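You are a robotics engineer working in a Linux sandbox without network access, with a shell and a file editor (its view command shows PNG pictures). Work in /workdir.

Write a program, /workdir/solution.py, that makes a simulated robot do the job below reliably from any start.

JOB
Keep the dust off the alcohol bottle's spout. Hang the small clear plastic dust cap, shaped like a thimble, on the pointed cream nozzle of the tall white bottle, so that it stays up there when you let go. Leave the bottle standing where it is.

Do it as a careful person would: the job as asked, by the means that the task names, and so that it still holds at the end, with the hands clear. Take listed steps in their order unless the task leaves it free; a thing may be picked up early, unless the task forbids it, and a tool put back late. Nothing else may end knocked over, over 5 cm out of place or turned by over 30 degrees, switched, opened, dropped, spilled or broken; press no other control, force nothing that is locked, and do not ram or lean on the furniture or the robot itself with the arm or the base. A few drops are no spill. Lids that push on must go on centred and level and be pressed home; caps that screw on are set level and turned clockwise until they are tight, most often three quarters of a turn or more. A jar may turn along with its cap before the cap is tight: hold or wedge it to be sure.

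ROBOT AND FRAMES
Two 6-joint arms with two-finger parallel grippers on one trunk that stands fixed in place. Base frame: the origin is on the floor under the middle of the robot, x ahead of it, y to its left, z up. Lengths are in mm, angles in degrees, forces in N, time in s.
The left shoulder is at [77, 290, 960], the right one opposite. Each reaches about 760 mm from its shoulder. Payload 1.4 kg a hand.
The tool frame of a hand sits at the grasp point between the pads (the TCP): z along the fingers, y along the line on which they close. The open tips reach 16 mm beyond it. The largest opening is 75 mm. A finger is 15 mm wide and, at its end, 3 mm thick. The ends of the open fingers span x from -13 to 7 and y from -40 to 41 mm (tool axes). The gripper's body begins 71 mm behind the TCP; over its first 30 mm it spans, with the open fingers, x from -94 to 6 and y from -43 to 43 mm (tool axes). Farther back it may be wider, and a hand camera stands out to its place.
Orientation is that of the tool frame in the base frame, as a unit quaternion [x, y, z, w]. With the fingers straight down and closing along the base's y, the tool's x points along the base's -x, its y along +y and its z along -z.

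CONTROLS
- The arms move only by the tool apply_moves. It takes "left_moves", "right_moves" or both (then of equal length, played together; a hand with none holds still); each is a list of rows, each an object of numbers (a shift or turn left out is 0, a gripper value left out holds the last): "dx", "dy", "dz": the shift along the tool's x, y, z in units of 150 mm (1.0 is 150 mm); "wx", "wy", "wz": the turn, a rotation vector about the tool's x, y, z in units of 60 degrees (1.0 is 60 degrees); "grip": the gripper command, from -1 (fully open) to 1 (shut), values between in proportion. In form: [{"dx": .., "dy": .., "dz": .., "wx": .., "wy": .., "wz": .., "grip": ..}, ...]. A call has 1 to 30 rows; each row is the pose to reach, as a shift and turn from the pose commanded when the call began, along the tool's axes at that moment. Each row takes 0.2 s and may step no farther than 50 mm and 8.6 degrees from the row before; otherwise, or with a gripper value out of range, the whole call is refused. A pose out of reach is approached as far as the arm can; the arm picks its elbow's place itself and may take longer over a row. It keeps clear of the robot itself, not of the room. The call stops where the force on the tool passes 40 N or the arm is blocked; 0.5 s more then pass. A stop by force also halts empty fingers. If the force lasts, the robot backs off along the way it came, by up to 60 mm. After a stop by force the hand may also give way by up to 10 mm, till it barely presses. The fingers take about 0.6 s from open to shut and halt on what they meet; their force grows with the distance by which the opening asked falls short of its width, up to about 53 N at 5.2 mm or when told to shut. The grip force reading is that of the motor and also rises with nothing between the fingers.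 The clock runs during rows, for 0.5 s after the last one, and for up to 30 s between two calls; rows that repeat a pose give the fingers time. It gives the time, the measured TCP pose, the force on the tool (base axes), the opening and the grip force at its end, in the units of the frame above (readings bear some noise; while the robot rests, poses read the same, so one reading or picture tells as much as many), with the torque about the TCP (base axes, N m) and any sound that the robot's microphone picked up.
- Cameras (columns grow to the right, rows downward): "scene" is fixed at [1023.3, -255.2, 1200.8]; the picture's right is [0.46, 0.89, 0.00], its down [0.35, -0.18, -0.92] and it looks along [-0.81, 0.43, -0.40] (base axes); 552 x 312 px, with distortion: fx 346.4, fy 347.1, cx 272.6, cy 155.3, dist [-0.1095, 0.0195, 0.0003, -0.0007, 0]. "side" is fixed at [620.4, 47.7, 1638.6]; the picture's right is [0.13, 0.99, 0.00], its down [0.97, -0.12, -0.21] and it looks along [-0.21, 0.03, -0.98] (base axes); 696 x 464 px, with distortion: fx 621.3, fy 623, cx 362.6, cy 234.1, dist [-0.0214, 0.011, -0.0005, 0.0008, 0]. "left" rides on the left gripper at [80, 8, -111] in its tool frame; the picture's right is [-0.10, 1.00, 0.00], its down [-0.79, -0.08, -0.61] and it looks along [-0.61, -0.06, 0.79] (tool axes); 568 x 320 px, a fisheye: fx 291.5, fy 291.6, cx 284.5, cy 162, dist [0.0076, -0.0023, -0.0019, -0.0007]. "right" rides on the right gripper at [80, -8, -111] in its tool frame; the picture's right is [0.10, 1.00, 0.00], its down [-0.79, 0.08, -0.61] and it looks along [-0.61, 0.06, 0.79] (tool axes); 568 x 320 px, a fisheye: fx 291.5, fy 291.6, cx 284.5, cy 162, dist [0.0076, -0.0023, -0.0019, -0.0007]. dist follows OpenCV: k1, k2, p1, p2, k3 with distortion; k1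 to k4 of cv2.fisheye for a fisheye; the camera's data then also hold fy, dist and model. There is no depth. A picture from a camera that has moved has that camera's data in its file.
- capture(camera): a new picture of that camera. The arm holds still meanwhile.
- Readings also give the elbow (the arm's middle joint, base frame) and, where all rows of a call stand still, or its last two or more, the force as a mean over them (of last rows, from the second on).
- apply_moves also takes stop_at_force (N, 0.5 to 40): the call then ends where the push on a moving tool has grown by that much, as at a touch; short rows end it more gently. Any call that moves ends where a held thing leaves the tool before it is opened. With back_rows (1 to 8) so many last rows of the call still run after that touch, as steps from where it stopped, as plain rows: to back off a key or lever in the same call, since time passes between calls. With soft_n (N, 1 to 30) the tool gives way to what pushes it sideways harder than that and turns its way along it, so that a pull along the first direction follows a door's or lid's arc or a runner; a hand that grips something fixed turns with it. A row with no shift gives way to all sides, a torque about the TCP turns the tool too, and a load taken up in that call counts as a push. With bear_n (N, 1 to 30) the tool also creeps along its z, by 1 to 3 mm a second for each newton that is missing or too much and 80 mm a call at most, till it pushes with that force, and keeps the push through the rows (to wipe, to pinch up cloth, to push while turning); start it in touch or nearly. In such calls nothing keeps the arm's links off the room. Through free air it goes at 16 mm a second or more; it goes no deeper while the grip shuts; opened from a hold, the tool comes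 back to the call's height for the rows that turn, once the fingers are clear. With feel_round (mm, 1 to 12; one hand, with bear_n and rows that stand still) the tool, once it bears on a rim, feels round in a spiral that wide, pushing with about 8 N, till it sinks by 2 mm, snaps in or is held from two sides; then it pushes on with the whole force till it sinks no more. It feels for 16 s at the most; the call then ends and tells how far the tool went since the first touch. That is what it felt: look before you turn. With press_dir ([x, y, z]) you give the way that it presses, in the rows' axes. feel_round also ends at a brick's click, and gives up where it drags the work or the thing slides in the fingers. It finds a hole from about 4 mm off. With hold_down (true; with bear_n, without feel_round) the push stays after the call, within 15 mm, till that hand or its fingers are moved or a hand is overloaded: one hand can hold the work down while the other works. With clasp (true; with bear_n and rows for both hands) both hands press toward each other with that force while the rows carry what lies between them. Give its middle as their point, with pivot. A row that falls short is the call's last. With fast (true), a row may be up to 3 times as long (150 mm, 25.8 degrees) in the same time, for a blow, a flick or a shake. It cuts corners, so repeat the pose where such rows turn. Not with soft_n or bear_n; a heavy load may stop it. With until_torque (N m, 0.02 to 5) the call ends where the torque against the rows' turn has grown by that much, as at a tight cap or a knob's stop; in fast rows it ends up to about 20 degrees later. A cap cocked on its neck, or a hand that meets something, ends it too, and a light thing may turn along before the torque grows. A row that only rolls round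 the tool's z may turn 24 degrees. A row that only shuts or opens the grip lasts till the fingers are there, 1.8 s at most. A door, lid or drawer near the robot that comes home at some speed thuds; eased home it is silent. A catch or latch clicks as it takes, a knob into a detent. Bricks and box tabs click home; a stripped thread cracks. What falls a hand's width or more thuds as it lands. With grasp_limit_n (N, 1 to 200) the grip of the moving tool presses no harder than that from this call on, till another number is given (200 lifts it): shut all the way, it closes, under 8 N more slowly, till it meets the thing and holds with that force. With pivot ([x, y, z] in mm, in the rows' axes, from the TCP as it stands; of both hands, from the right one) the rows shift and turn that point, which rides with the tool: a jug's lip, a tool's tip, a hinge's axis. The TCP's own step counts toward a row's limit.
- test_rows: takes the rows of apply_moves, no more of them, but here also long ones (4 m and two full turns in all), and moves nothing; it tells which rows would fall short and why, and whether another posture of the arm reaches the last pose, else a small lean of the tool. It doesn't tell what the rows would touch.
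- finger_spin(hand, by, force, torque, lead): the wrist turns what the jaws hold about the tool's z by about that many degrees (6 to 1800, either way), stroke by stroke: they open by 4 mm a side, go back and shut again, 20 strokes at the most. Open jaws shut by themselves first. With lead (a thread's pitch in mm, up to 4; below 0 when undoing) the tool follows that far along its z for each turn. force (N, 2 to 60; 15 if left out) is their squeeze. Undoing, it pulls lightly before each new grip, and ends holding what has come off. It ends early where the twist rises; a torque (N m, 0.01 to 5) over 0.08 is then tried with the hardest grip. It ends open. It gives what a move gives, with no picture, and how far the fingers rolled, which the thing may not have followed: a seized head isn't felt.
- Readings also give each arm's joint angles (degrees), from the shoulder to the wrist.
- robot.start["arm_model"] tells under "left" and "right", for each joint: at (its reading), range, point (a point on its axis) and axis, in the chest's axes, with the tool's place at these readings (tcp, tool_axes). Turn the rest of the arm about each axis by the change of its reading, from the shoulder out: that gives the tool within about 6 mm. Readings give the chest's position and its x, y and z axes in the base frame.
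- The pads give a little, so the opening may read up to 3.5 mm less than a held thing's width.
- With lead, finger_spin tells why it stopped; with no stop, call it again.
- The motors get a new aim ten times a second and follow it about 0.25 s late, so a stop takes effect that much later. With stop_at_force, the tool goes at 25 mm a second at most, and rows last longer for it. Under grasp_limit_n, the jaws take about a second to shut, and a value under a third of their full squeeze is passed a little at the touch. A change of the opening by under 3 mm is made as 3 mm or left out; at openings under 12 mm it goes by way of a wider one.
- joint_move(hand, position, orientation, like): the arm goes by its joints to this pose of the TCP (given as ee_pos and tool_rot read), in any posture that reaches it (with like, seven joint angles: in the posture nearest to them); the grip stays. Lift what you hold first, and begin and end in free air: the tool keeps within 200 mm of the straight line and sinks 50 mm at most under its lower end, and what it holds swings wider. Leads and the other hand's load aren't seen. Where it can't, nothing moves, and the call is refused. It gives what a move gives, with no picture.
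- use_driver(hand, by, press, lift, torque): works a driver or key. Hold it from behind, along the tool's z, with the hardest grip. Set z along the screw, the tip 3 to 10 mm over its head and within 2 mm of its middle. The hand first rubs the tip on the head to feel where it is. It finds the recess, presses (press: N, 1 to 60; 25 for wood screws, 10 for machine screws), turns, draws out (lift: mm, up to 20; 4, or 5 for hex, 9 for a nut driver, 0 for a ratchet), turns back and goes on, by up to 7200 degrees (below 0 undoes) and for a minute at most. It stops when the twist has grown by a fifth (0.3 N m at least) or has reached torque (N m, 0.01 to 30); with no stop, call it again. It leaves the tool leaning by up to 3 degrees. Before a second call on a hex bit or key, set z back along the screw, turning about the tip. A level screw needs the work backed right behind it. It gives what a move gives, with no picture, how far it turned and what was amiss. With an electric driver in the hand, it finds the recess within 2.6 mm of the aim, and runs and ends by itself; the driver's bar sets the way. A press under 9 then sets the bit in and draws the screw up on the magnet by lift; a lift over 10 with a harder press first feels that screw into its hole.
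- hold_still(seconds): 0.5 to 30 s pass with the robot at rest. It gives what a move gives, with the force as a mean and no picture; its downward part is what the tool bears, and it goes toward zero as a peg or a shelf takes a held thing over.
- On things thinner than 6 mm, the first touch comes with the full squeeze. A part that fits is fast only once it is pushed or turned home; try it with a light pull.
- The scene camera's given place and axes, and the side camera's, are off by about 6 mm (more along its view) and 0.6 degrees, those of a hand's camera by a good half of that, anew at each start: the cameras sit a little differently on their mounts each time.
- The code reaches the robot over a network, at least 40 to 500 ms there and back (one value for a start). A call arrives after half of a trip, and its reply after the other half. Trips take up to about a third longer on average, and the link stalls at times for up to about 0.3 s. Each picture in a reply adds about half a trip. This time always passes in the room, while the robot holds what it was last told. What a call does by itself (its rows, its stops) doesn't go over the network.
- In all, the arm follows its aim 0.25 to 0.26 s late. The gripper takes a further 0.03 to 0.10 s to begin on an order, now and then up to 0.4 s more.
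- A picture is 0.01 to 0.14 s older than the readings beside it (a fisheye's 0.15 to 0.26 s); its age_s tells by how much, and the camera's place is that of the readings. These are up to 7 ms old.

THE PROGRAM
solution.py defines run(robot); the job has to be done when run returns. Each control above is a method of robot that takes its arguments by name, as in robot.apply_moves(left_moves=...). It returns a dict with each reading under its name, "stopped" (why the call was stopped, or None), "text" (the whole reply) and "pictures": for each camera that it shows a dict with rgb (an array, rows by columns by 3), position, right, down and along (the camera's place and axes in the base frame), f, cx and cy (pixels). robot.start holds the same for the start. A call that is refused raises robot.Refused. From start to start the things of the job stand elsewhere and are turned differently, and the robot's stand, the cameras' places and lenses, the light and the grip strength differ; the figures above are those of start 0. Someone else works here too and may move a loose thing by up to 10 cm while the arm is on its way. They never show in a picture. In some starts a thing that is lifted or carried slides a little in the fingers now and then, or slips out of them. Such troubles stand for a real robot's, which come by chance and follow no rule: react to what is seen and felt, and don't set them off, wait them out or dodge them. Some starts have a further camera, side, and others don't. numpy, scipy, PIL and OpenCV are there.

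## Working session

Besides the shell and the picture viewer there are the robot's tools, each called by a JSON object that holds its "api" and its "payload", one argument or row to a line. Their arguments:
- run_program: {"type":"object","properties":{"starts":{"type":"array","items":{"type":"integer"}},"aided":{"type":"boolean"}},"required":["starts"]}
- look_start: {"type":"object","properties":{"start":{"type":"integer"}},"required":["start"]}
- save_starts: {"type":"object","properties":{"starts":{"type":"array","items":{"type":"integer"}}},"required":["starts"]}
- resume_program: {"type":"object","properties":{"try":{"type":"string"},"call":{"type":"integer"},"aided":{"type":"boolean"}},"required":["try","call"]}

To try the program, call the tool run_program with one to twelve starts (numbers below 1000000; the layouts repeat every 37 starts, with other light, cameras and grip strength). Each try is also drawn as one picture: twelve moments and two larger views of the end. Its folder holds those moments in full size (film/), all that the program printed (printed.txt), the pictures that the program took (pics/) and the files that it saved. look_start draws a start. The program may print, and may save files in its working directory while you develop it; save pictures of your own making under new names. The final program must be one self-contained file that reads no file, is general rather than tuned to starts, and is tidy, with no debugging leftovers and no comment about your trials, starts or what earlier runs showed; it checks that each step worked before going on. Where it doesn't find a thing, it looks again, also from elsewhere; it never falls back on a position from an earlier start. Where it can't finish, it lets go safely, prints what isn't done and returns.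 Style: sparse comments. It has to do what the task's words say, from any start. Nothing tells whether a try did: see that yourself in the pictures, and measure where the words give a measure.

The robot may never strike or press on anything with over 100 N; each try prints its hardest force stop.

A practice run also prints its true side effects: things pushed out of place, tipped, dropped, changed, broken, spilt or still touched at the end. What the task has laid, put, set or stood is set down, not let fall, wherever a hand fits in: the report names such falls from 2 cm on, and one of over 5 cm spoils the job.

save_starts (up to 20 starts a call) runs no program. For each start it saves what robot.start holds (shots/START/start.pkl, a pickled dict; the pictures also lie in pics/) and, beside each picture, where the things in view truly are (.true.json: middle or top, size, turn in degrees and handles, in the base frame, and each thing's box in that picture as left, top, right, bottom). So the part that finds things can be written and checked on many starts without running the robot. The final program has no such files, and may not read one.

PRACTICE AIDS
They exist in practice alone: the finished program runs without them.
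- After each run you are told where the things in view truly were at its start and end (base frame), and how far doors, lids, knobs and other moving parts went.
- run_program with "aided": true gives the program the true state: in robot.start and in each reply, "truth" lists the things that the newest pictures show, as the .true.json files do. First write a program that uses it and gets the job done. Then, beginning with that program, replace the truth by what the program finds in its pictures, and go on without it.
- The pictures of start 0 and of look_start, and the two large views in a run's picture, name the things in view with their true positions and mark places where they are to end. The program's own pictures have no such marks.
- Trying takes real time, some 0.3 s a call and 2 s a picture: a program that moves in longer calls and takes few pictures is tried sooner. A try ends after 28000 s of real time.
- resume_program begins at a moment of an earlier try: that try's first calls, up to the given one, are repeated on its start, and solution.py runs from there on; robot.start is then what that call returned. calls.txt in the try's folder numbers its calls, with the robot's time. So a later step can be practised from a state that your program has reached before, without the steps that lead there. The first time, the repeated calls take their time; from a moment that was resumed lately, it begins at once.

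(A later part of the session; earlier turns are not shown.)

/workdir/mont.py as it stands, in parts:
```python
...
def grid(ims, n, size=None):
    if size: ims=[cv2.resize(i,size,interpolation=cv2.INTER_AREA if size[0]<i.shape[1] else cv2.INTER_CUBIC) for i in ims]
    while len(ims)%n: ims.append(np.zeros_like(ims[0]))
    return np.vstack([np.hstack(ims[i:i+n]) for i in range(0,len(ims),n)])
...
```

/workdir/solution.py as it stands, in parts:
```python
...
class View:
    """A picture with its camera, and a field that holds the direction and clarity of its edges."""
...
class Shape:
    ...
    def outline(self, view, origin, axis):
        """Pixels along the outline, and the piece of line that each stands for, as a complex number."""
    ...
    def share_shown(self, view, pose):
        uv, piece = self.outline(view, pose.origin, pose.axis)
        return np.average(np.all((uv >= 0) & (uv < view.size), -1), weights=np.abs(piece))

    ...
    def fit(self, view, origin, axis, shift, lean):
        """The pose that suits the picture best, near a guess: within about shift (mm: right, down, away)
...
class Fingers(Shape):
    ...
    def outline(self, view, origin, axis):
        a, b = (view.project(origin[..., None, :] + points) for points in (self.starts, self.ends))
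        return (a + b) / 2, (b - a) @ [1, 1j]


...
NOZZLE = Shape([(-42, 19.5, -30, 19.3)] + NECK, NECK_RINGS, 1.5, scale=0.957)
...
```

{"api": "run_program", "payload": {
  "starts": [61998,241821,58845,593705,910169,149643,313677,449499,161262,576950,133514,608646]
}}

```text
start 61998: the program ran to its end; ended at 155 s after 69 calls; force stops 0; side effects: none; picture: runs/033_start61998/film.png
truly, at the start (base frame, mm): clear dust cap middle [587.0, -120.0, 761.0], turned -90.0 degrees; alcohol bottle cap middle [650.0, 55.0, 868.0], turned 14.0 degrees; stencil case middle [512.0, 150.0, 754.0], turned -90.0 degrees; grey screwdriver middle [528.0, 243.0, 761.0], turned 125.0 degrees; plastic pry pick middle [545.0, 150.0, 753.0], turned -90.0 degrees; flux syringe middle [562.0, 228.0, 762.0], turned 118.0 degrees; toothbrush middle [525.0, 317.0, 758.0], turned 129.0 degrees; used wick piece middle [551.0, 286.0, 753.0], turned -90.0 degrees; phone battery middle [617.0, 170.0, 760.0], turned -91.0 degrees; alcohol bottle middle [650.0, 55.0, 806.0], turned 14.0 degrees; opened phone middle [629.0, 168.0, 757.0], turned -91.0 degrees; steel spatula middle [608.0, 307.0, 755.0], turned 128.0 degrees; flex cable middle [633.0, 239.0, 755.0], turned -90.0 degrees; charging board middle [627.0, 264.0, 754.0], turned -90.0 degrees; crumpled tissue middle [600.0, 340.0, 760.0]
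truly, at the end (base frame, mm): clear dust cap middle [650.0, 55.0, 879.0], turned -176.0 degrees; alcohol bottle cap middle [650.0, 55.0, 868.0], turned 14.0 degrees; soldering iron middle [471.0, 505.0, 764.0], turned 180.0 degrees; toothbrush middle [525.0, 317.0, 758.0], turned 129.0 degrees; grey screwdriver middle [528.0, 243.0, 761.0], turned 125.0 degrees; phone main board middle [545.0, 462.0, 773.0], turned -64.0 degrees; used wick piece middle [551.0, 286.0, 753.0], turned -90.0 degrees; board holder middle [560.0, 473.0, 769.0], turned -64.0 degrees; flux syringe cap middle [529.0, 210.0, 762.0], turned 118.0 degrees; copper wick end middle [550.0, 506.0, 765.0], turned to 0.0 degrees (shut -60.0, open 60.0); holder jaw middle [571.0, 479.0, 771.0], slid to -0.1 (shut -3.0, open 8.0); soldering iron cord middle [491.0, 395.0, 687.0]; flux syringe middle [562.0, 228.0, 762.0], turned 118.0 degrees; crumpled tissue middle [600.0, 340.0, 760.0]; stencil case middle [512.0, 150.0, 754.0], turned -90.0 degrees; earpiece speaker middle [554.0, 198.0, 754.0], turned -89.0 degrees
truly, parts that move: zoom knob turns from 0 (shut) to 270 (open) degrees: 0 at the start, 0 to 0 on the way, 0 at the end; ring light thumbscrew turns from 0 (shut) to 360 (open) degrees: -0 at the start, -0 to -0 on the way, -0 at the end; microscope head slides from -20 (shut) to 20 (open) mm: -0 at the start, -0 to -0 on the way, -0 at the end; copper wick end turns from -60 (shut) to 60 (open) degrees: 0 at the start, 0 to 0 on the way, 0 at the end; holder jaw slides from -3 (shut) to 8 (open) mm: -0.1 at the start, -0.1 to -0.1 on the way, -0.1 at the end; plate temperature dial turns from 0 (shut) to 270 (open) degrees: 0 at the start, 0 to 0 on the way, 0 at the end; preheating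 plate switch turns from 0 (shut) to 44 (open) degrees: -0 at the start, -0 to -0 on the way, -0 at the end; tweezers arm turns from 0 (shut) to 3 (open) degrees: -0 at the start, -0 to -0 on the way, -0 at the end
The cap hangs on the nozzle.

start 241821: the program ran to its end; ended at 140 s after 64 calls; force stops 0; side effects: none; picture: runs/033_start241821/film.png
truly, at the start (base frame, mm): clear dust cap middle [537.0, -70.0, 761.0], turned -90.0 degrees; alcohol bottle cap middle [521.0, 115.0, 868.0], turned -39.0 degrees; stencil case middle [462.0, 200.0, 754.0], turned -90.0 degrees; grey screwdriver middle [479.0, 293.0, 761.0], turned 125.0 degrees; alcohol bottle middle [521.0, 115.0, 806.0], turned -39.0 degrees; flux syringe cap middle [479.0, 260.0, 762.0], turned 118.0 degrees; plastic pry pick middle [495.0, 200.0, 753.0], turned -90.0 degrees; earpiece speaker middle [504.0, 248.0, 754.0], turned -89.0 degrees; flux syringe middle [512.0, 278.0, 762.0], turned 118.0 degrees; toothbrush middle [475.0, 367.0, 758.0], turned 129.0 degrees; used wick piece middle [501.0, 336.0, 753.0], turned -90.0 degrees; phone battery middle [567.0, 220.0, 760.0], turned -91.0 degrees; opened phone middle [579.0, 218.0, 757.0], turned -91.0 degrees; flex cable middle [583.0, 289.0, 755.0], turned -90.0 degrees; steel spatula middle [558.0, 357.0, 755.0], turned 128.0 degrees; charging board middle [577.0, 314.0, 754.0], turned -90.0 degrees
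truly, at the end (base frame, mm): clear dust cap middle [521.0, 115.0, 879.0], turned -170.0 degrees; alcohol bottle cap middle [521.0, 115.0, 868.0], turned -39.0 degrees; toothbrush middle [475.0, 367.0, 758.0], turned 129.0 degrees; grey screwdriver middle [479.0, 293.0, 761.0], turned 125.0 degrees; flux syringe cap middle [479.0, 260.0, 762.0], turned 118.0 degrees; used wick piece middle [501.0, 336.0, 753.0], turned -90.0 degrees; soldering iron middle [421.0, 555.0, 764.0], turned 180.0 degrees; flux syringe middle [512.0, 278.0, 762.0], turned 118.0 degrees; stencil case middle [462.0, 200.0, 754.0], turned -90.0 degrees; phone main board middle [495.0, 512.0, 773.0], turned -64.0 degrees; earpiece speaker middle [504.0, 248.0, 754.0], turned -89.0 degrees; crumpled tissue middle [550.0, 390.0, 760.0]; board holder middle [510.0, 523.0, 769.0], turned -64.0 degrees; steel spatula middle [558.0, 357.0, 755.0], turned 128.0 degrees; plastic pry pick middle [495.0, 200.0, 753.0], turned -90.0 degrees; holder jaw middle [522.0, 529.0, 771.0], slid to -0.1 (shut -3.0, open 8.0)
truly, parts that move: ring light thumbscrew turns from 0 (shut) to 360 (open) degrees: -0 at the start, -0 to -0 on the way, -0 at the end; plate temperature dial turns from 0 (shut) to 270 (open) degrees: 0 at the start, 0 to 0 on the way, 0 at the end; preheating plate switch turns from 0 (shut) to 44 (open) degrees: -0 at the start, -0 to -0 on the way, -0 at the end; holder jaw slides from -3 (shut) to 8 (open) mm: -0.1 at the start, -0.1 to -0.1 on the way, -0.1 at the end
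The cap hangs on the nozzle.

start 58845: the program ran to its end; ended at 122 s after 59 calls; force stops 0; side effects: none; picture: runs/033_start58845/film.png
truly, at the start (base frame, mm): clear dust cap middle [537.0, -120.0, 761.0], turned -90.0 degrees; alcohol bottle cap middle [570.0, 0.0, 868.0], turned 137.0 degrees; stencil case middle [462.0, 150.0, 754.0], turned -90.0 degrees; grey screwdriver middle [479.0, 243.0, 761.0], turned 125.0 degrees; flux syringe cap middle [479.0, 210.0, 762.0], turned 118.0 degrees; plastic pry pick middle [495.0, 150.0, 753.0], turned -90.0 degrees; earpiece speaker middle [504.0, 198.0, 754.0], turned -89.0 degrees; flux syringe middle [512.0, 228.0, 762.0], turned 118.0 degrees; alcohol bottle middle [570.0, 0.0, 806.0], turned 137.0 degrees; toothbrush middle [475.0, 317.0, 758.0], turned 129.0 degrees; used wick piece middle [501.0, 286.0, 753.0], turned -90.0 degrees; phone battery middle [567.0, 170.0, 760.0], turned -91.0 degrees; opened phone middle [579.0, 168.0, 757.0], turned -91.0 degrees; flex cable middle [583.0, 239.0, 755.0], turned -90.0 degrees; steel spatula middle [558.0, 307.0, 755.0], turned 128.0 degrees
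truly, at the end (base frame, mm): clear dust cap middle [570.0, 0.0, 879.0], turned -161.0 degrees; alcohol bottle cap middle [570.0, 0.0, 868.0], turned 137.0 degrees; ring light thumbscrew middle [489.0, 607.0, 971.0], turned to -0.0 degrees (shut 0.0, open 360.0); soldering iron middle [421.0, 505.0, 764.0], turned 180.0 degrees; toothbrush middle [475.0, 317.0, 758.0], turned 129.0 degrees; phone main board middle [495.0, 462.0, 773.0], turned -64.0 degrees; grey screwdriver middle [479.0, 243.0, 761.0], turned 125.0 degrees; used wick piece middle [501.0, 286.0, 753.0], turned -90.0 degrees; board holder middle [510.0, 473.0, 769.0], turned -64.0 degrees; microscope head middle [512.0, 650.0, 1048.0], slid to -0.0 (shut -20.0, open 20.0); flux syringe cap middle [479.0, 210.0, 762.0], turned 118.0 degrees; holder jaw middle [522.0, 479.0, 771.0], slid to -0.1 (shut -3.0, open 8.0); solder wick spool middle [461.0, 555.0, 764.0], turned -90.0 degrees; crumpled tissue middle [550.0, 340.0, 760.0]; flux syringe middle [512.0, 228.0, 762.0], turned 118.0 degrees; soldering iron cord middle [441.0, 395.0, 687.0]
truly, parts that move: ring light thumbscrew turns from 0 (shut) to 360 (open) degrees: -0 at the start, -0 to -0 on the way, -0 at the end; microscope head slides from -20 (shut) to 20 (open) mm: -0 at the start, -0 to -0 on the way, -0 at the end; holder jaw slides from -3 (shut) to 8 (open) mm: -0.1 at the start, -0.1 to -0.1 on the way, -0.1 at the end; plate temperature dial turns from 0 (shut) to 270 (open) degrees: 0 at the start, 0 to 0 on the way, 0 at the end; preheating plate switch turns from 0 (shut) to 44 (open) degrees: -0 at the start, -0 to -0 on the way, -0 at the end; zoom knob turns from 0 (shut) to 270 (open) degrees: 0 at the start, 0 to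 0 on the way, 0 at the end; tweezers arm turns from 0 (shut) to 3 (open) degrees: -0 at the start, -0 to -0 on the way, -0 at the end
The cap hangs on the nozzle.

start 593705: the program ran to its end; ended at 140 s after 60 calls; force stops 0; side effects: none; picture: runs/033_start593705/film.png
truly, at the start (base frame, mm): clear dust cap middle [587.0, -120.0, 761.0], turned -90.0 degrees; alcohol bottle cap middle [516.0, 37.0, 868.0], turned -50.0 degrees; alcohol bottle middle [516.0, 37.0, 806.0], turned -50.0 degrees; stencil case middle [512.0, 150.0, 754.0], turned -90.0 degrees; grey screwdriver middle [529.0, 243.0, 761.0], turned 125.0 degrees; flux syringe cap middle [529.0, 210.0, 762.0], turned 118.0 degrees; plastic pry pick middle [545.0, 150.0, 753.0], turned -90.0 degrees; earpiece speaker middle [554.0, 198.0, 754.0], turned -89.0 degrees; flux syringe middle [562.0, 228.0, 762.0], turned 118.0 degrees; toothbrush middle [525.0, 317.0, 758.0], turned 129.0 degrees; used wick piece middle [551.0, 286.0, 753.0], turned -90.0 degrees; phone battery middle [617.0, 170.0, 760.0], turned -91.0 degrees
truly, at the end (base frame, mm): clear dust cap middle [516.0, 37.0, 879.0], turned -171.0 degrees; alcohol bottle cap middle [516.0, 37.0, 868.0], turned -50.0 degrees; soldering iron middle [471.0, 505.0, 764.0], turned 180.0 degrees; zoom knob middle [522.0, 627.0, 997.0], turned to 0.0 degrees (shut 0.0, open 270.0); ring light thumbscrew middle [539.0, 607.0, 971.0], turned to -0.0 degrees (shut 0.0, open 360.0); toothbrush middle [525.0, 317.0, 758.0], turned 129.0 degrees; grey screwdriver middle [529.0, 243.0, 761.0], turned 125.0 degrees; phone main board middle [545.0, 462.0, 773.0], turned -64.0 degrees; used wick piece middle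 [551.0, 286.0, 753.0], turned -90.0 degrees; board holder middle [560.0, 473.0, 769.0], turned -64.0 degrees; microscope head middle [562.0, 650.0, 1048.0], slid to -0.0 (shut -20.0, open 20.0); flux syringe cap middle [529.0, 210.0, 762.0], turned 118.0 degrees; solder wick spool middle [511.0, 555.0, 764.0], turned -90.0 degrees; holder jaw middle [572.0, 479.0, 771.0], slid to -0.1 (shut -3.0, open 8.0); soldering iron cord middle [491.0, 395.0, 687.0]; flux syringe middle [562.0, 228.0, 762.0], turned 118.0 degrees
truly, parts that move: ring light thumbscrew turns from 0 (shut) to 360 (open) degrees: -0 at the start, -0 to -0 on the way, -0 at the end; zoom knob turns from 0 (shut) to 270 (open) degrees: 0 at the start, 0 to 0 on the way, 0 at the end; microscope head slides from -20 (shut) to 20 (open) mm: -0 at the start, -0 to -0 on the way, -0 at the end; holder jaw slides from -3 (shut) to 8 (open) mm: -0.1 at the start, -0.1 to -0.1 on the way, -0.1 at the end; plate temperature dial turns from 0 (shut) to 270 (open) degrees: 0 at the start, 0 to 0 on the way, 0 at the end; preheating plate switch turns from 0 (shut) to 44 (open) degrees: -0 at the start, -0 to -0 on the way, -0 at the end
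The cap hangs on the nozzle.

start 910169: the program ran to its end; ended at 145 s after 65 calls; force stops 0; side effects: none; picture: runs/033_start910169/film.png
truly, at the start (base frame, mm): clear dust cap middle [587.0, -70.0, 761.0], turned -90.0 degrees; alcohol bottle cap middle [622.0, 123.0, 868.0], turned 94.0 degrees; stencil case middle [512.0, 200.0, 754.0], turned -90.0 degrees; grey screwdriver middle [529.0, 293.0, 761.0], turned 125.0 degrees; plastic pry pick middle [545.0, 200.0, 753.0], turned -90.0 degrees; flux syringe middle [562.0, 278.0, 762.0], turned 118.0 degrees; alcohol bottle middle [622.0, 123.0, 806.0], turned 94.0 degrees; toothbrush middle [525.0, 367.0, 758.0], turned 129.0 degrees; phone battery middle [617.0, 220.0, 760.0], turned -91.0 degrees; opened phone middle [629.0, 218.0, 757.0], turned -91.0 degrees; flex cable middle [633.0, 289.0, 755.0], turned -90.0 degrees; steel spatula middle [608.0, 357.0, 755.0], turned 128.0 degrees; charging board middle [627.0, 314.0, 754.0], turned -90.0 degrees
truly, at the end (base frame, mm): clear dust cap middle [623.0, 123.0, 879.0], turned -157.0 degrees; alcohol bottle cap middle [622.0, 123.0, 868.0], turned 94.0 degrees; grey screwdriver middle [529.0, 293.0, 761.0], turned 125.0 degrees; toothbrush middle [525.0, 367.0, 758.0], turned 129.0 degrees; soldering iron middle [471.0, 555.0, 764.0], turned 180.0 degrees; flux syringe cap middle [529.0, 260.0, 762.0], turned 118.0 degrees; used wick piece middle [551.0, 336.0, 753.0], turned -90.0 degrees; ring light thumbscrew middle [539.0, 657.0, 971.0], turned to -0.0 degrees (shut 0.0, open 360.0); stencil case middle [512.0, 200.0, 754.0], turned -90.0 degrees; zoom knob middle [522.0, 677.0, 997.0], turned to 0.0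 degrees (shut 0.0, open 270.0); flux syringe middle [562.0, 278.0, 762.0], turned 118.0 degrees; phone main board middle [545.0, 512.0, 773.0], turned -64.0 degrees; earpiece speaker middle [554.0, 248.0, 754.0], turned -89.0 degrees; board holder middle [560.0, 523.0, 769.0], turned -64.0 degrees; soldering iron cord middle [491.0, 445.0, 687.0]; crumpled tissue middle [600.0, 390.0, 760.0]
truly, parts that move: ring light thumbscrew turns from 0 (shut) to 360 (open) degrees: -0 at the start, -0 to -0 on the way, -0 at the end; zoom knob turns from 0 (shut) to 270 (open) degrees: 0 at the start, 0 to 0 on the way, 0 at the end; plate temperature dial turns from 0 (shut) to 270 (open) degrees: 0 at the start, 0 to 0 on the way, 0 at the end; preheating plate switch turns from 0 (shut) to 44 (open) degrees: -0 at the start, -0 to -0 on the way, -0 at the end; tweezers arm turns from 0 (shut) to 3 (open) degrees: -0 at the start, -0 to -0 on the way, -0 at the end
The cap hangs on the nozzle.

start 149643: the program ran to its end; ended at 147 s after 64 calls; force stops 0; side effects: none; picture: runs/033_start149643/film.png
truly, at the start (base frame, mm): clear dust cap middle [537.0, -120.0, 761.0], turned -90.0 degrees; alcohol bottle cap middle [570.0, 0.0, 868.0], turned 137.0 degrees; stencil case middle [462.0, 150.0, 754.0], turned -90.0 degrees; grey screwdriver middle [479.0, 243.0, 761.0], turned 125.0 degrees; flux syringe cap middle [479.0, 210.0, 762.0], turned 118.0 degrees; plastic pry pick middle [495.0, 150.0, 753.0], turned -90.0 degrees; alcohol bottle middle [570.0, 0.0, 806.0], turned 137.0 degrees; earpiece speaker middle [504.0, 198.0, 754.0], turned -89.0 degrees; flux syringe middle [512.0, 228.0, 762.0], turned 118.0 degrees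; used wick piece middle [501.0, 286.0, 753.0], turned -90.0 degrees; phone battery middle [567.0, 170.0, 760.0], turned -91.0 degrees; toothbrush middle [475.0, 317.0, 758.0], turned 129.0 degrees; opened phone middle [579.0, 168.0, 757.0], turned -91.0 degrees; steel dipping dish middle [655.0, -110.0, 764.0], turned -90.0 degrees; flex cable middle [583.0, 239.0, 755.0], turned -90.0 degrees; charging board middle [577.0, 264.0, 754.0], turned -90.0 degrees
truly, at the end (base frame, mm): clear dust cap middle [570.0, 0.0, 879.0], turned -148.0 degrees; alcohol bottle cap middle [570.0, 0.0, 868.0], turned 137.0 degrees; ring light thumbscrew middle [489.0, 607.0, 971.0], turned to -0.0 degrees (shut 0.0, open 360.0); soldering iron middle [421.0, 505.0, 764.0], turned 180.0 degrees; toothbrush middle [475.0, 317.0, 758.0], turned 129.0 degrees; phone main board middle [495.0, 462.0, 773.0], turned -64.0 degrees; grey screwdriver middle [479.0, 243.0, 761.0], turned 125.0 degrees; used wick piece middle [501.0, 286.0, 753.0], turned -90.0 degrees; board holder middle [510.0, 473.0, 769.0], turned -64.0 degrees; microscope head middle [512.0, 650.0, 1048.0], slid to -0.0 (shut -20.0, open 20.0); flux syringe cap middle [479.0, 210.0, 762.0], turned 118.0 degrees; solder wick spool middle [461.0, 555.0, 764.0], turned -90.0 degrees; crumpled tissue middle [550.0, 340.0, 760.0]; flux syringe middle [512.0, 228.0, 762.0], turned 118.0 degrees; soldering iron cord middle [441.0, 395.0, 687.0]; steel spatula middle [558.0, 307.0, 755.0], turned 128.0 degrees
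truly, parts that move: ring light thumbscrew turns from 0 (shut) to 360 (open) degrees: -0 at the start, -0 to -0 on the way, -0 at the end; microscope head slides from -20 (shut) to 20 (open) mm: -0 at the start, -0 to -0 on the way, -0 at the end; plate temperature dial turns from 0 (shut) to 270 (open) degrees: 0 at the start, 0 to 0 on the way, 0 at the end; preheating plate switch turns from 0 (shut) to 44 (open) degrees: -0 at the start, -0 to -0 on the way, -0 at the end; zoom knob turns from 0 (shut) to 270 (open) degrees: 0 at the start, 0 to 0 on the way, 0 at the end; tweezers arm turns from 0 (shut) to 3 (open) degrees: -0 at the start, -0 to -0 on the way, -0 at the end; holder jaw slides from -3 (shut) to 8 (open) mm: -0.1 at the start, -0.1 to -0.1 on the way, -0.1 at the end
The cap hangs on the nozzle.

start 313677: the program ran to its end; ended at 138 s after 59 calls; force stops 0; side effects: none; picture: runs/033_start313677/film.png
truly, at the start (base frame, mm): clear dust cap middle [587.0, -20.0, 761.0], turned -90.0 degrees; alcohol bottle cap middle [615.0, 99.0, 868.0], turned -132.0 degrees; stencil case middle [512.0, 250.0, 754.0], turned -90.0 degrees; plastic pry pick middle [545.0, 250.0, 753.0], turned -90.0 degrees; alcohol bottle middle [615.0, 99.0, 806.0], turned -132.0 degrees; flux syringe cap middle [529.0, 310.0, 762.0], turned 118.0 degrees; grey screwdriver middle [529.0, 343.0, 761.0], turned 125.0 degrees; earpiece speaker middle [554.0, 298.0, 754.0], turned -89.0 degrees; flux syringe middle [562.0, 328.0, 762.0], turned 118.0 degrees; phone battery middle [617.0, 270.0, 760.0], turned -91.0 degrees; opened phone middle [629.0, 268.0, 757.0], turned -91.0 degrees; used wick piece middle [551.0, 386.0, 753.0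], turned -90.0 degrees; toothbrush middle [525.0, 417.0, 758.0], turned 129.0 degrees
truly, at the end (base frame, mm): clear dust cap middle [615.0, 99.0, 879.0], turned -160.0 degrees; alcohol bottle cap middle [615.0, 99.0, 868.0], turned -132.0 degrees; grey screwdriver middle [529.0, 343.0, 761.0], turned 125.0 degrees; toothbrush middle [525.0, 417.0, 758.0], turned 129.0 degrees; flux syringe cap middle [529.0, 310.0, 762.0], turned 118.0 degrees; stencil case middle [512.0, 250.0, 754.0], turned -90.0 degrees; used wick piece middle [551.0, 386.0, 753.0], turned -90.0 degrees; flux syringe middle [562.0, 328.0, 762.0], turned 118.0 degrees; earpiece speaker middle [554.0, 298.0, 754.0], turned -89.0 degrees; plastic pry pick middle [545.0, 250.0, 753.0], turned -90.0 degrees; soldering iron middle [471.0, 605.0, 764.0], turned 180.0 degrees; phone main board middle [545.0, 562.0, 773.0], turned -64.0 degrees; crumpled tissue middle [600.0, 440.0, 760.0]; steel spatula middle [608.0, 407.0, 755.0], turned 128.0 degrees; soldering iron cord middle [491.0, 495.0, 687.0]; board holder middle [560.0, 573.0, 769.0], turned -64.0 degrees
truly, parts that move: ring light thumbscrew turns from 0 (shut) to 360 (open) degrees: -0 at the start, -0 to -0 on the way, -0 at the end; plate temperature dial turns from 0 (shut) to 270 (open) degrees: 0 at the start, 0 to 0 on the way, 0 at the end; preheating plate switch turns from 0 (shut) to 44 (open) degrees: -0 at the start, -0 to -0 on the way, -0 at the end; tweezers arm turns from 0 (shut) to 3 (open) degrees: -0 at the start, -0 to -0 on the way, -0 at the end; zoom knob turns from 0 (shut) to 270 (open) degrees: 0 at the start, 0 to 0 on the way, 0 at the end
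The cap hangs on the nozzle.

start 449499: the program ran to its end; ended at 247 s after 153 calls; force stops 0; side effects: none; picture: runs/033_start449499/film.png
truly, at the start (base frame, mm): clear dust cap middle [587.0, -120.0, 761.0], turned -90.0 degrees; alcohol bottle cap middle [650.0, 55.0, 868.0], turned 14.0 degrees; stencil case middle [512.0, 150.0, 754.0], turned -90.0 degrees; grey screwdriver middle [529.0, 243.0, 761.0], turned 125.0 degrees; flux syringe cap middle [529.0, 210.0, 762.0], turned 118.0 degrees; plastic pry pick middle [545.0, 150.0, 753.0], turned -90.0 degrees; earpiece speaker middle [554.0, 198.0, 754.0], turned -89.0 degrees; flux syringe middle [562.0, 228.0, 762.0], turned 118.0 degrees; toothbrush middle [525.0, 317.0, 758.0], turned 129.0 degrees; used wick piece middle [551.0, 286.0, 753.0], turned -90.0 degrees
truly, at the end (base frame, mm): clear dust cap middle [554.0, -127.0, 767.0], turned 177.0 degrees; alcohol bottle cap middle [650.0, 55.0, 868.0], turned 14.0 degrees; soldering iron middle [471.0, 505.0, 764.0], turned 180.0 degrees; toothbrush middle [525.0, 317.0, 758.0], turned 129.0 degrees; grey screwdriver middle [529.0, 243.0, 761.0], turned 125.0 degrees; used wick piece middle [551.0, 286.0, 753.0], turned -90.0 degrees; board holder middle [560.0, 473.0, 769.0], turned -64.0 degrees; flux syringe cap middle [529.0, 210.0, 762.0], turned 118.0 degrees; soldering iron cord middle [491.0, 395.0, 687.0]; flux syringe middle [562.0, 228.0, 762.0], turned 118.0 degrees; crumpled tissue middle [600.0, 340.0, 760.0]; stencil case middle [512.0, 150.0, 754.0], turned -90.0 degrees; earpiece speaker middle [554.0, 198.0, 754.0], turned -89.0 degrees; steel spatula middle [608.0, 307.0, 755.0],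 turned 128.0 degrees; plastic pry pick middle [545.0, 150.0, 753.0], turned -90.0 degrees; charging board middle [627.0, 264.0, 754.0], turned -90.0 degrees
truly, parts that move: ring light thumbscrew turns from 0 (shut) to 360 (open) degrees: -0 at the start, -0 to -0 on the way, -0 at the end; zoom knob turns from 0 (shut) to 270 (open) degrees: 0 at the start, 0 to 0 on the way, 0 at the end; microscope head slides from -20 (shut) to 20 (open) mm: -0 at the start, -0 to -0 on the way, -0 at the end; plate temperature dial turns from 0 (shut) to 270 (open) degrees: 0 at the start, 0 to 0 on the way, 0 at the end; preheating plate switch turns from 0 (shut) to 44 (open) degrees: -0 at the start, -0 to -0 on the way, -0 at the end; tweezers arm turns from 0 (shut) to 3 (open) degrees: -0 at the start, -0 to -0 on the way, -0 at the end
Setback: the nozzle is not where it was.
Setback: the nozzle is not where it was.
Setback: the nozzle is not where it was.
Setback: the nozzle is not where it was.
Setback: the nozzle is not where it was.
Setback: the nozzle is not where it was.
Setback: the nozzle is not where it was.
Setback: the nozzle is not where it was.
Setback: the nozzle is not where it was.
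Setback: the nozzle is not where it was.
Not done: the cap does not hang on the nozzle.

start 161262: the program ran to its end; ended at 133 s after 62 calls; force stops 0; side effects: none; picture: runs/033_start161262/film.png
truly, at the start (base frame, mm): clear dust cap middle [537.0, -20.0, 761.0], turned -90.0 degrees; alcohol bottle cap middle [476.0, 135.0, 868.0], turned -100.0 degrees; alcohol bottle middle [476.0, 135.0, 806.0], turned -100.0 degrees; stencil case middle [462.0, 250.0, 754.0], turned -90.0 degrees; plastic pry pick middle [495.0, 250.0, 753.0], turned -90.0 degrees; grey screwdriver middle [479.0, 343.0, 761.0], turned 125.0 degrees; flux syringe cap middle [479.0, 310.0, 762.0], turned 118.0 degrees; earpiece speaker middle [504.0, 298.0, 754.0], turned -89.0 degrees; flux syringe middle [512.0, 328.0, 762.0], turned 118.0 degrees; phone battery middle [567.0, 270.0, 760.0], turned -91.0 degrees; opened phone middle [579.0, 268.0, 757.0], turned -91.0 degrees; toothbrush middle [475.0, 417.0, 758.0], turned 129.0 degrees; flex cable middle [583.0, 339.0, 755.0], turned -90.0 degrees; charging board middle [577.0, 364.0, 754.0], turned -90.0 degrees; steel spatula middle [558.0, 407.0, 755.0], turned 128.0 degrees; marker pen middle [653.0, 222.0, 757.0], turned -1.0 degrees
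truly, at the end (base frame, mm): clear dust cap middle [476.0, 135.0, 879.0], turned -159.0 degrees; alcohol bottle cap middle [476.0, 135.0, 868.0], turned -100.0 degrees; grey screwdriver middle [479.0, 343.0, 761.0], turned 125.0 degrees; toothbrush middle [475.0, 417.0, 758.0], turned 129.0 degrees; flux syringe cap middle [479.0, 310.0, 762.0], turned 118.0 degrees; stencil case middle [462.0, 250.0, 754.0], turned -90.0 degrees; used wick piece middle [501.0, 386.0, 753.0], turned -90.0 degrees; flux syringe middle [512.0, 328.0, 762.0], turned 118.0 degrees; earpiece speaker middle [504.0, 298.0, 754.0], turned -89.0 degrees; plastic pry pick middle [495.0, 250.0, 753.0], turned -90.0 degrees; alcohol bottle middle [476.0, 135.0, 806.0], turned -100.0 degrees; soldering iron middle [421.0, 605.0, 764.0], turned 180.0 degrees; crumpled tissue middle [550.0, 440.0, 760.0]; steel spatula middle [558.0, 407.0, 755.0], turned 128.0 degrees; phone main board middle [495.0, 562.0, 773.0], turned -64.0 degrees; charging board middle [577.0, 364.0, 754.0], turned -90.0 degrees
truly, parts that move: plate temperature dial turns from 0 (shut) to 270 (open) degrees: 0 at the start, 0 to 0 on the way, 0 at the end; preheating plate switch turns from 0 (shut) to 44 (open) degrees: -0 at the start, -0 to -0 on the way, -0 at the end
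The cap hangs on the nozzle.

start 576950: the program ran to its end; ended at 148 s after 67 calls; force stops 0; side effects: none; picture: runs/033_start576950/film.png
truly, at the start (base frame, mm): clear dust cap middle [587.0, -70.0, 761.0], turned -90.0 degrees; alcohol bottle cap middle [563.0, 81.0, 868.0], turned -42.0 degrees; stencil case middle [512.0, 200.0, 754.0], turned -90.0 degrees; alcohol bottle middle [563.0, 81.0, 806.0], turned -42.0 degrees; grey screwdriver middle [529.0, 293.0, 761.0], turned 125.0 degrees; flux syringe cap middle [529.0, 260.0, 762.0], turned 118.0 degrees; plastic pry pick middle [545.0, 200.0, 753.0], turned -90.0 degrees; earpiece speaker middle [554.0, 248.0, 754.0], turned -89.0 degrees; flux syringe middle [562.0, 278.0, 762.0], turned 118.0 degrees; toothbrush middle [525.0, 367.0, 758.0], turned 129.0 degrees; phone battery middle [617.0, 220.0, 760.0], turned -91.0 degrees; opened phone middle [629.0, 218.0, 757.0], turned -91.0 degrees
truly, at the end (base frame, mm): clear dust cap middle [563.0, 81.0, 879.0], turned -177.0 degrees; alcohol bottle cap middle [563.0, 81.0, 868.0], turned -42.0 degrees; grey screwdriver middle [529.0, 293.0, 761.0], turned 125.0 degrees; toothbrush middle [525.0, 367.0, 758.0], turned 129.0 degrees; soldering iron middle [471.0, 555.0, 764.0], turned 180.0 degrees; flux syringe cap middle [529.0, 260.0, 762.0], turned 118.0 degrees; used wick piece middle [551.0, 336.0, 753.0], turned -90.0 degrees; stencil case middle [512.0, 200.0, 754.0], turned -90.0 degrees; phone main board middle [545.0, 512.0, 773.0], turned -64.0 degrees; flux syringe middle [562.0, 278.0, 762.0], turned 118.0 degrees; earpiece speaker middle [554.0, 248.0, 754.0], turned -89.0 degrees; board holder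 middle [560.0, 523.0, 769.0], turned -64.0 degrees; soldering iron cord middle [491.0, 445.0, 687.0]; crumpled tissue middle [600.0, 390.0, 760.0]; plastic pry pick middle [545.0, 200.0, 753.0], turned -90.0 degrees; holder jaw middle [572.0, 529.0, 771.0], slid to -0.1 (shut -3.0, open 8.0)
truly, parts that move: ring light thumbscrew turns from 0 (shut) to 360 (open) degrees: -0 at the start, -0 to -0 on the way, -0 at the end; plate temperature dial turns from 0 (shut) to 270 (open) degrees: 0 at the start, 0 to 0 on the way, 0 at the end; preheating plate switch turns from 0 (shut) to 44 (open) degrees: -0 at the start, -0 to -0 on the way, -0 at the end; holder jaw slides from -3 (shut) to 8 (open) mm: -0.1 at the start, -0.1 to -0.1 on the way, -0.1 at the end
The cap hangs on the nozzle.

start 133514: the program ran to its end; ended at 161 s after 75 calls; force stops 0; side effects: none; picture: runs/033_start133514/film.png
truly, at the start (base frame, mm): clear dust cap middle [537.0, -70.0, 761.0], turned -90.0 degrees; alcohol bottle cap middle [542.0, 109.0, 868.0], turned 53.0 degrees; stencil case middle [462.0, 200.0, 754.0], turned -90.0 degrees; grey screwdriver middle [479.0, 293.0, 761.0], turned 125.0 degrees; flux syringe cap middle [479.0, 260.0, 762.0], turned 118.0 degrees; plastic pry pick middle [495.0, 200.0, 753.0], turned -90.0 degrees; alcohol bottle middle [542.0, 109.0, 806.0], turned 53.0 degrees; earpiece speaker middle [504.0, 248.0, 754.0], turned -89.0 degrees; flux syringe middle [512.0, 278.0, 762.0], turned 118.0 degrees; used wick piece middle [501.0, 336.0, 753.0], turned -90.0 degrees; toothbrush middle [475.0, 367.0, 758.0], turned 129.0 degrees; phone battery middle [567.0, 220.0, 760.0], turned -91.0 degrees; opened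 phone middle [579.0, 218.0, 757.0], turned -91.0 degrees; flex cable middle [583.0, 289.0, 755.0], turned -90.0 degrees; charging board middle [577.0, 314.0, 754.0], turned -90.0 degrees; steel spatula middle [558.0, 357.0, 755.0], turned 128.0 degrees
truly, at the end (base frame, mm): clear dust cap middle [542.0, 109.0, 879.0], turned -164.0 degrees; alcohol bottle cap middle [542.0, 109.0, 868.0], turned 54.0 degrees; grey screwdriver middle [479.0, 293.0, 761.0], turned 125.0 degrees; toothbrush middle [475.0, 367.0, 758.0], turned 129.0 degrees; flux syringe cap middle [479.0, 260.0, 762.0], turned 118.0 degrees; used wick piece middle [501.0, 336.0, 753.0], turned -90.0 degrees; flux syringe middle [512.0, 278.0, 762.0], turned 118.0 degrees; stencil case middle [462.0, 200.0, 754.0], turned -90.0 degrees; earpiece speaker middle [504.0, 248.0, 754.0], turned -89.0 degrees; crumpled tissue middle [550.0, 390.0, 760.0]; steel spatula middle [558.0, 357.0, 755.0], turned 128.0 degrees; plastic pry pick middle [495.0, 200.0, 753.0], turned -90.0 degrees; soldering iron cord middle [441.0, 445.0, 687.0]; charging board middle [577.0, 314.0, 754.0], turned -90.0 degrees; green film scrap middle [587.0, 344.0, 753.0], turned -90.0 degrees; flex cable middle [583.0, 289.0, 755.0], turned -90.0 degrees
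truly, parts that move: ring light thumbscrew turns from 0 (shut) to 360 (open) degrees: -0 at the start, -0 to -0 on the way, -0 at the end; zoom knob turns from 0 (shut) to 270 (open) degrees: 0 at the start, 0 to 0 on the way, 0 at the end; plate temperature dial turns from 0 (shut) to 270 (open) degrees: 0 at the start, 0 to 0 on the way, 0 at the end; preheating plate switch turns from 0 (shut) to 44 (open) degrees: -0 at the start, -0 to -0 on the way, -0 at the end; tweezers arm turns from 0 (shut) to 3 (open) degrees: -0 at the start, -0 to -0 on the way, -0 at the end
Setback: the cap did not go onto the nozzle.
The cap hangs on the nozzle.

start 608646: the program ran to its end; ended at 148 s after 66 calls; force stops 0; side effects: none; picture: runs/033_start608646/film.png
truly, at the start (base frame, mm): clear dust cap middle [587.0, -70.0, 761.0], turned -90.0 degrees; alcohol bottle cap middle [650.0, 124.0, 868.0], turned -64.0 degrees; stencil case middle [512.0, 200.0, 754.0], turned -90.0 degrees; grey screwdriver middle [529.0, 293.0, 761.0], turned 125.0 degrees; plastic pry pick middle [545.0, 200.0, 753.0], turned -90.0 degrees; earpiece speaker middle [554.0, 248.0, 754.0], turned -89.0 degrees; flux syringe middle [562.0, 278.0, 762.0], turned 118.0 degrees; toothbrush middle [525.0, 367.0, 758.0], turned 129.0 degrees; used wick piece middle [551.0, 336.0, 753.0], turned -90.0 degrees; phone battery middle [617.0, 220.0, 760.0], turned -91.0 degrees; alcohol bottle middle [650.0, 124.0, 806.0], turned -64.0 degrees; opened phone middle [629.0, 218.0, 757.0], turned -91.0 degrees; steel spatula middle [608.0, 357.0, 755.0], turned 128.0 degrees; flex cable middle [633.0, 289.0, 755.0], turned -90.0 degrees; charging board middle [627.0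, 314.0, 754.0], turned -90.0 degrees
truly, at the end (base frame, mm): clear dust cap middle [650.0, 123.0, 879.0], turned -144.0 degrees; alcohol bottle cap middle [650.0, 124.0, 868.0], turned -64.0 degrees; grey screwdriver middle [529.0, 293.0, 761.0], turned 125.0 degrees; toothbrush middle [525.0, 367.0, 758.0], turned 129.0 degrees; soldering iron middle [471.0, 555.0, 764.0], turned 180.0 degrees; flux syringe cap middle [529.0, 260.0, 762.0], turned 118.0 degrees; used wick piece middle [551.0, 336.0, 753.0], turned -90.0 degrees; stencil case middle [512.0, 200.0, 754.0], turned -90.0 degrees; flux syringe middle [562.0, 278.0, 762.0], turned 118.0 degrees; phone main board middle [545.0, 512.0, 773.0], turned -64.0 degrees; earpiece speaker middle [554.0, 248.0, 754.0], turned -89.0 degrees; board holder middle [560.0, 523.0, 769.0], turned -64.0 degrees; soldering iron cord middle [491.0, 445.0, 687.0]; plastic pry pick middle [545.0, 200.0, 753.0], turned -90.0 degrees; crumpled tissue middle [600.0, 390.0, 760.0]; steel spatula middle [608.0, 357.0, 755.0], turned 128.0 degrees
truly, parts that move: ring light thumbscrew turns from 0 (shut) to 360 (open) degrees: -0 at the start, -0 to -0 on the way, -0 at the end; zoom knob turns from 0 (shut) to 270 (open) degrees: 0 at the start, 0 to 0 on the way, 0 at the end; plate temperature dial turns from 0 (shut) to 270 (open) degrees: 0 at the start, 0 to 0 on the way, 0 at the end; preheating plate switch turns from 0 (shut) to 44 (open) degrees: -0 at the start, -0 to -0 on the way, -0 at the end; tweezers arm turns from 0 (shut) to 3 (open) degrees: -0 at the start, -0 to -0 on the way, -0 at the end; holder jaw slides from -3 (shut) to 8 (open) mm: -0.1 at the start, -0.1 to -0.1 on the way, -0.1 at the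 end
The cap hangs on the nozzle.
```

```bash
cd /workdir && ls runs/033_start449499/pics | head -100 | tr '\n' ' '; echo; sed -n 40,75p runs/033_start449499/calls.txt | cut -c1-200; cat mont.py
```

```text
000_left.json 000_left.png 000_right.json 000_right.png 000_scene.json 000_scene.png 000_side.json 000_side.png 001_right.json 001_right.png 002_left.json 002_left.png 003_side.json 003_side.png 004_side.json 004_side.png 005_scene.json 005_scene.png 009_right.json 009_right.png 010_side.json 010_side.png 013_side.json 013_side.png 014_right.json 014_right.png 019_right.json 019_right.png 022_right.json 022_right.png 026_right.json 026_right.png 029_side.json 029_side.png 038_side.json 038_side.png 043_side.json 043_side.png 044_left.json 044_left.png 047_left.json 047_left.png 052_left.json 052_left.png 056_left.json 056_left.png 059_side.json 059_side.png 060_scene.json 060_scene.png 061_left.json 061_left.png 063_side.json 063_side.png 064_left.json 064_left.png 065_side.json 065_side.png 068_left.json 068_left.png 070_side.json 070_side.png 071_scene.json 071_scene.png 072_left.json 072_left.png 074_side.json 074_side.png 075_left.json 075_left.png 076_side.json 076_side.png 079_left.json 079_left.png 081_side.json 081_side.png 082_scene.json 082_scene.png 083_left.json 083_left.png 085_side.json 085_side.png 086_left.json 086_left.png 087_side.json 087_side.png 090_left.json 090_left.png 092_side.json 092_side.png 093_scene.json 093_scene.png 094_left.json 094_left.png 096_side.json 096_side.png 097_left.json 097_left.png 098_side.json 098_side.png 
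40 98.8 s apply_moves
41 100.3 s apply_moves
42 100.4 s capture
43 104.8 s apply_moves
44 104.9 s capture
45 106.0 s capture
46 106.9 s capture
47 108.9 s apply_moves
48 109.0 s capture
49 110.1 s capture
50 111.1 s capture
51 115.1 s apply_moves
52 115.2 s capture
53 116.8 s apply_moves
54 116.9 s capture
55 118.0 s capture
56 118.8 s capture
57 121.0 s apply_moves
58 121.1 s capture
59 122.3 s capture
60 123.1 s capture
61 127.1 s apply_moves
62 127.2 s capture
63 128.7 s apply_moves
64 128.8 s capture
65 129.8 s capture
66 130.5 s capture
67 132.4 s apply_moves
68 132.5 s capture
69 133.6 s capture
70 134.4 s capture
71 138.4 s apply_moves
72 138.6 s capture
73 140.1 s apply_moves
74 140.2 s capture
75 141.2 s capture
import cv2, numpy as np, sys
def grid(ims, n, size=None):
    if size: ims=[cv2.resize(i,size,interpolation=cv2.INTER_AREA if size[0]<i.shape[1] else cv2.INTER_CUBIC) for i in ims]
    while len(ims)%n: ims.append(np.zeros_like(ims[0]))
    return np.vstack([np.hstack(ims[i:i+n]) for i in range(0,len(ims),n)])
if __name__=='__main__':
    cam=sys.argv[1]; a,b=int(sys.argv[2]),int(sys.argv[3])
    ims=[]
    for i in range(a,b):
        im=cv2.imread(f'shots/{i}/pics/000_{cam}.png'); cv2.putText(im,str(i),(5,20),0,0.7,(0,0,255),2); ims.append(im)
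    cv2.imwrite(f'view/m_{cam}.png',grid(ims,3))
```

View /workdir/runs/033_start449499/film.png

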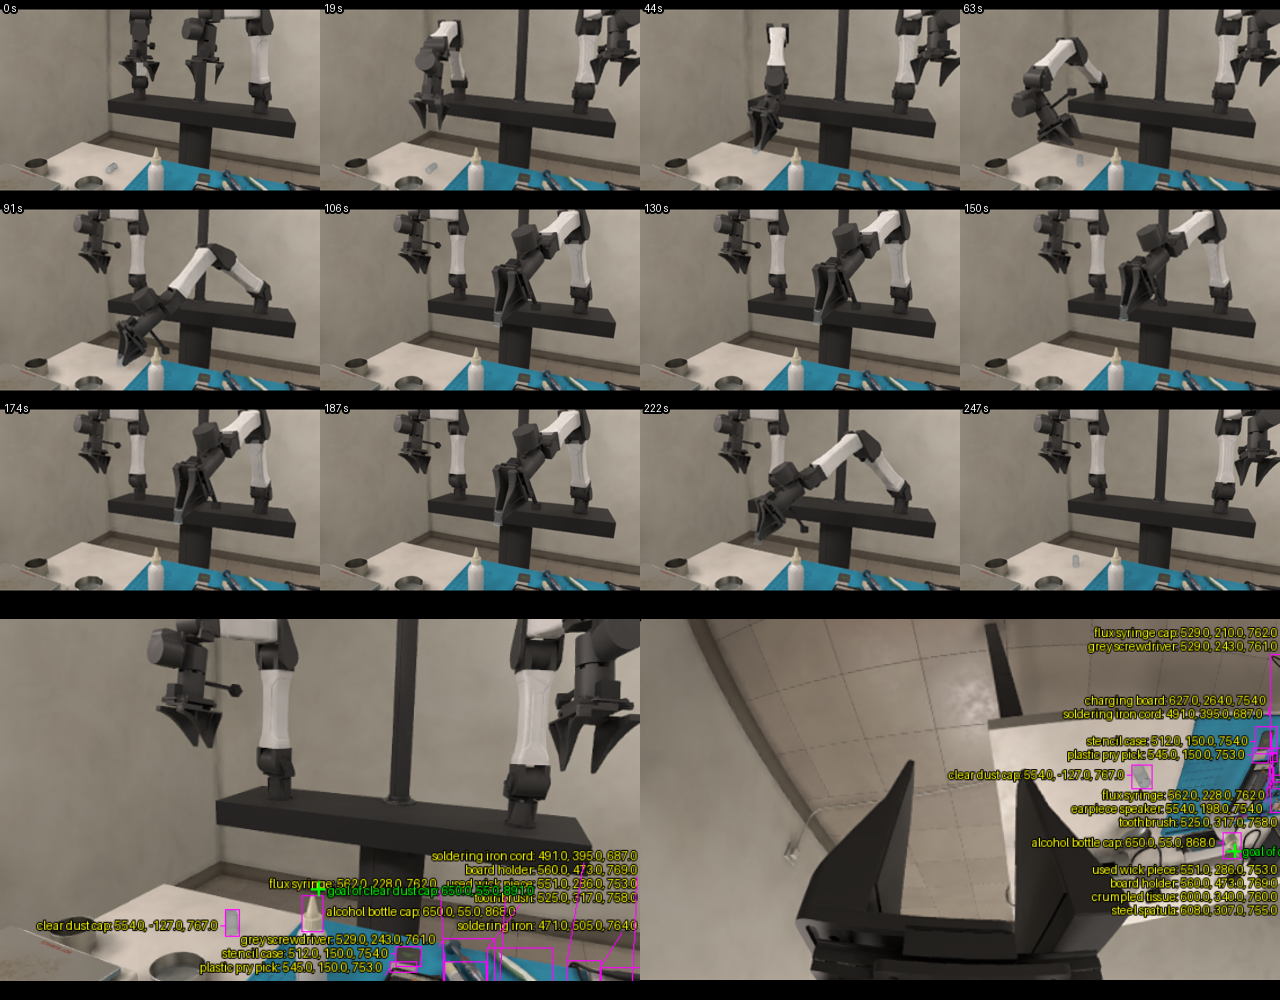

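```bash
cd /workdir && cat runs/033_start449499/pics/061_left.json; cat > t_fail.py <<'EOF'
import json, sys, cv2, numpy as np
import solution as S
from mont import grid
def load(p):
    j = json.load(open(p + '.json')); j['rgb'] = cv2.imread(p + '.png')[..., ::-1].copy(); return j
if __name__ == '__main__':
    d = 'runs/033_start449499/pics/'
    ims = []
    for n in ('061', '064', '072', '075'):
        pic = load(d + n + '_left'); v = S.View(pic)
        b = np.array([650, 55, S.COLLAR])
        im = cv2.resize(pic['rgb'][..., ::-1], None, fx=1.2, fy=1.2, interpolation=cv2.INTER_CUBIC)
        for shift, col in (([9, 9, 14], (0, 0, 255)), ([22, 12, 30], (0, 255, 0))):
            pose = S.NOZZLE.fit(v, b + S.DROOP, S.UP, shift, 4)
            print(n, pose, S.NOZZLE.share_shown(v, pose))
            for u in S.NOZZLE.outline(v, pose.origin, pose.axis)[0]: cv2.circle(im, tuple(np.int32((u + .5) * 1.2)), 0, col)
        ims.append(im)
    cv2.imwrite('view/a.png', grid(ims, 2))
EOF
export OMP_NUM_THREADS=1; python3 t_fail.py
```

```text
{"position": [468.2, 157.6, 950.6], "right": [0.4447, 0.8923, 0.0765], "down": [-0.0439, -0.0637, 0.997], "along": [0.8946, -0.4469, 0.0109], "f": 291.5, "cx": 284.5, "cy": 162.0, "fy": 291.6, "dist": [0.0076, -0.0023, -0.0019, -0.0007], "model": "fisheye", "age_s": 0.219}061 Pose(origin=array([643.22025257,  67.73487777, 854.1141278 ]), axis=array([-0.05108674, -0.01547052,  0.99857439]), score=np.float64(0.6166510852286513)) 0.8428977728781352
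061 Pose(origin=array([643.32515443,  67.65901924, 854.06881885]), axis=array([-0.04311249, -0.01650542,  0.99893387]), score=np.float64(0.6155597002370894)) 0.8423464398378423
064 Pose(origin=array([642.88710941,  63.91996181, 855.39531535]), axis=array([ 0.020462  , -0.03462302,  0.99919095]), score=np.float64(0.6016069070394959)) 0.8290661895196415
064 Pose(origin=array([642.96885207,  63.84859423, 855.34242783]), axis=array([ 0.02568961, -0.03256004,  0.99913957]), score=np.float64(0.6005879359419772)) 0.8287255009098538
072 Pose(origin=array([643.37290809,  67.9662313 , 854.29166912]), axis=array([-0.07807268, -0.01154524,  0.99688082]), score=np.float64(0.4357158485469553)) 0.6025794588389141
072 Pose(origin=array([644.54421604,  67.43076595, 853.34060417]), axis=array([-0.03807618, -0.03829207,  0.9985409 ]), score=np.float64(0.42551594836596734)) 0.5919225108167215
075 Pose(origin=array([641.37907788,  65.29884746, 857.06744179]), axis=array([-0.06867809, -0.04718856,  0.99652223]), score=np.float64(0.47259783603345173)) 0.5664847911035212
075 Pose(origin=array([640.37118619,  65.50538931, 857.57298241]), axis=array([-0.07493287, -0.04584305,  0.99613427]), score=np.float64(0.4732877346340189)) 0.567180356069913
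```

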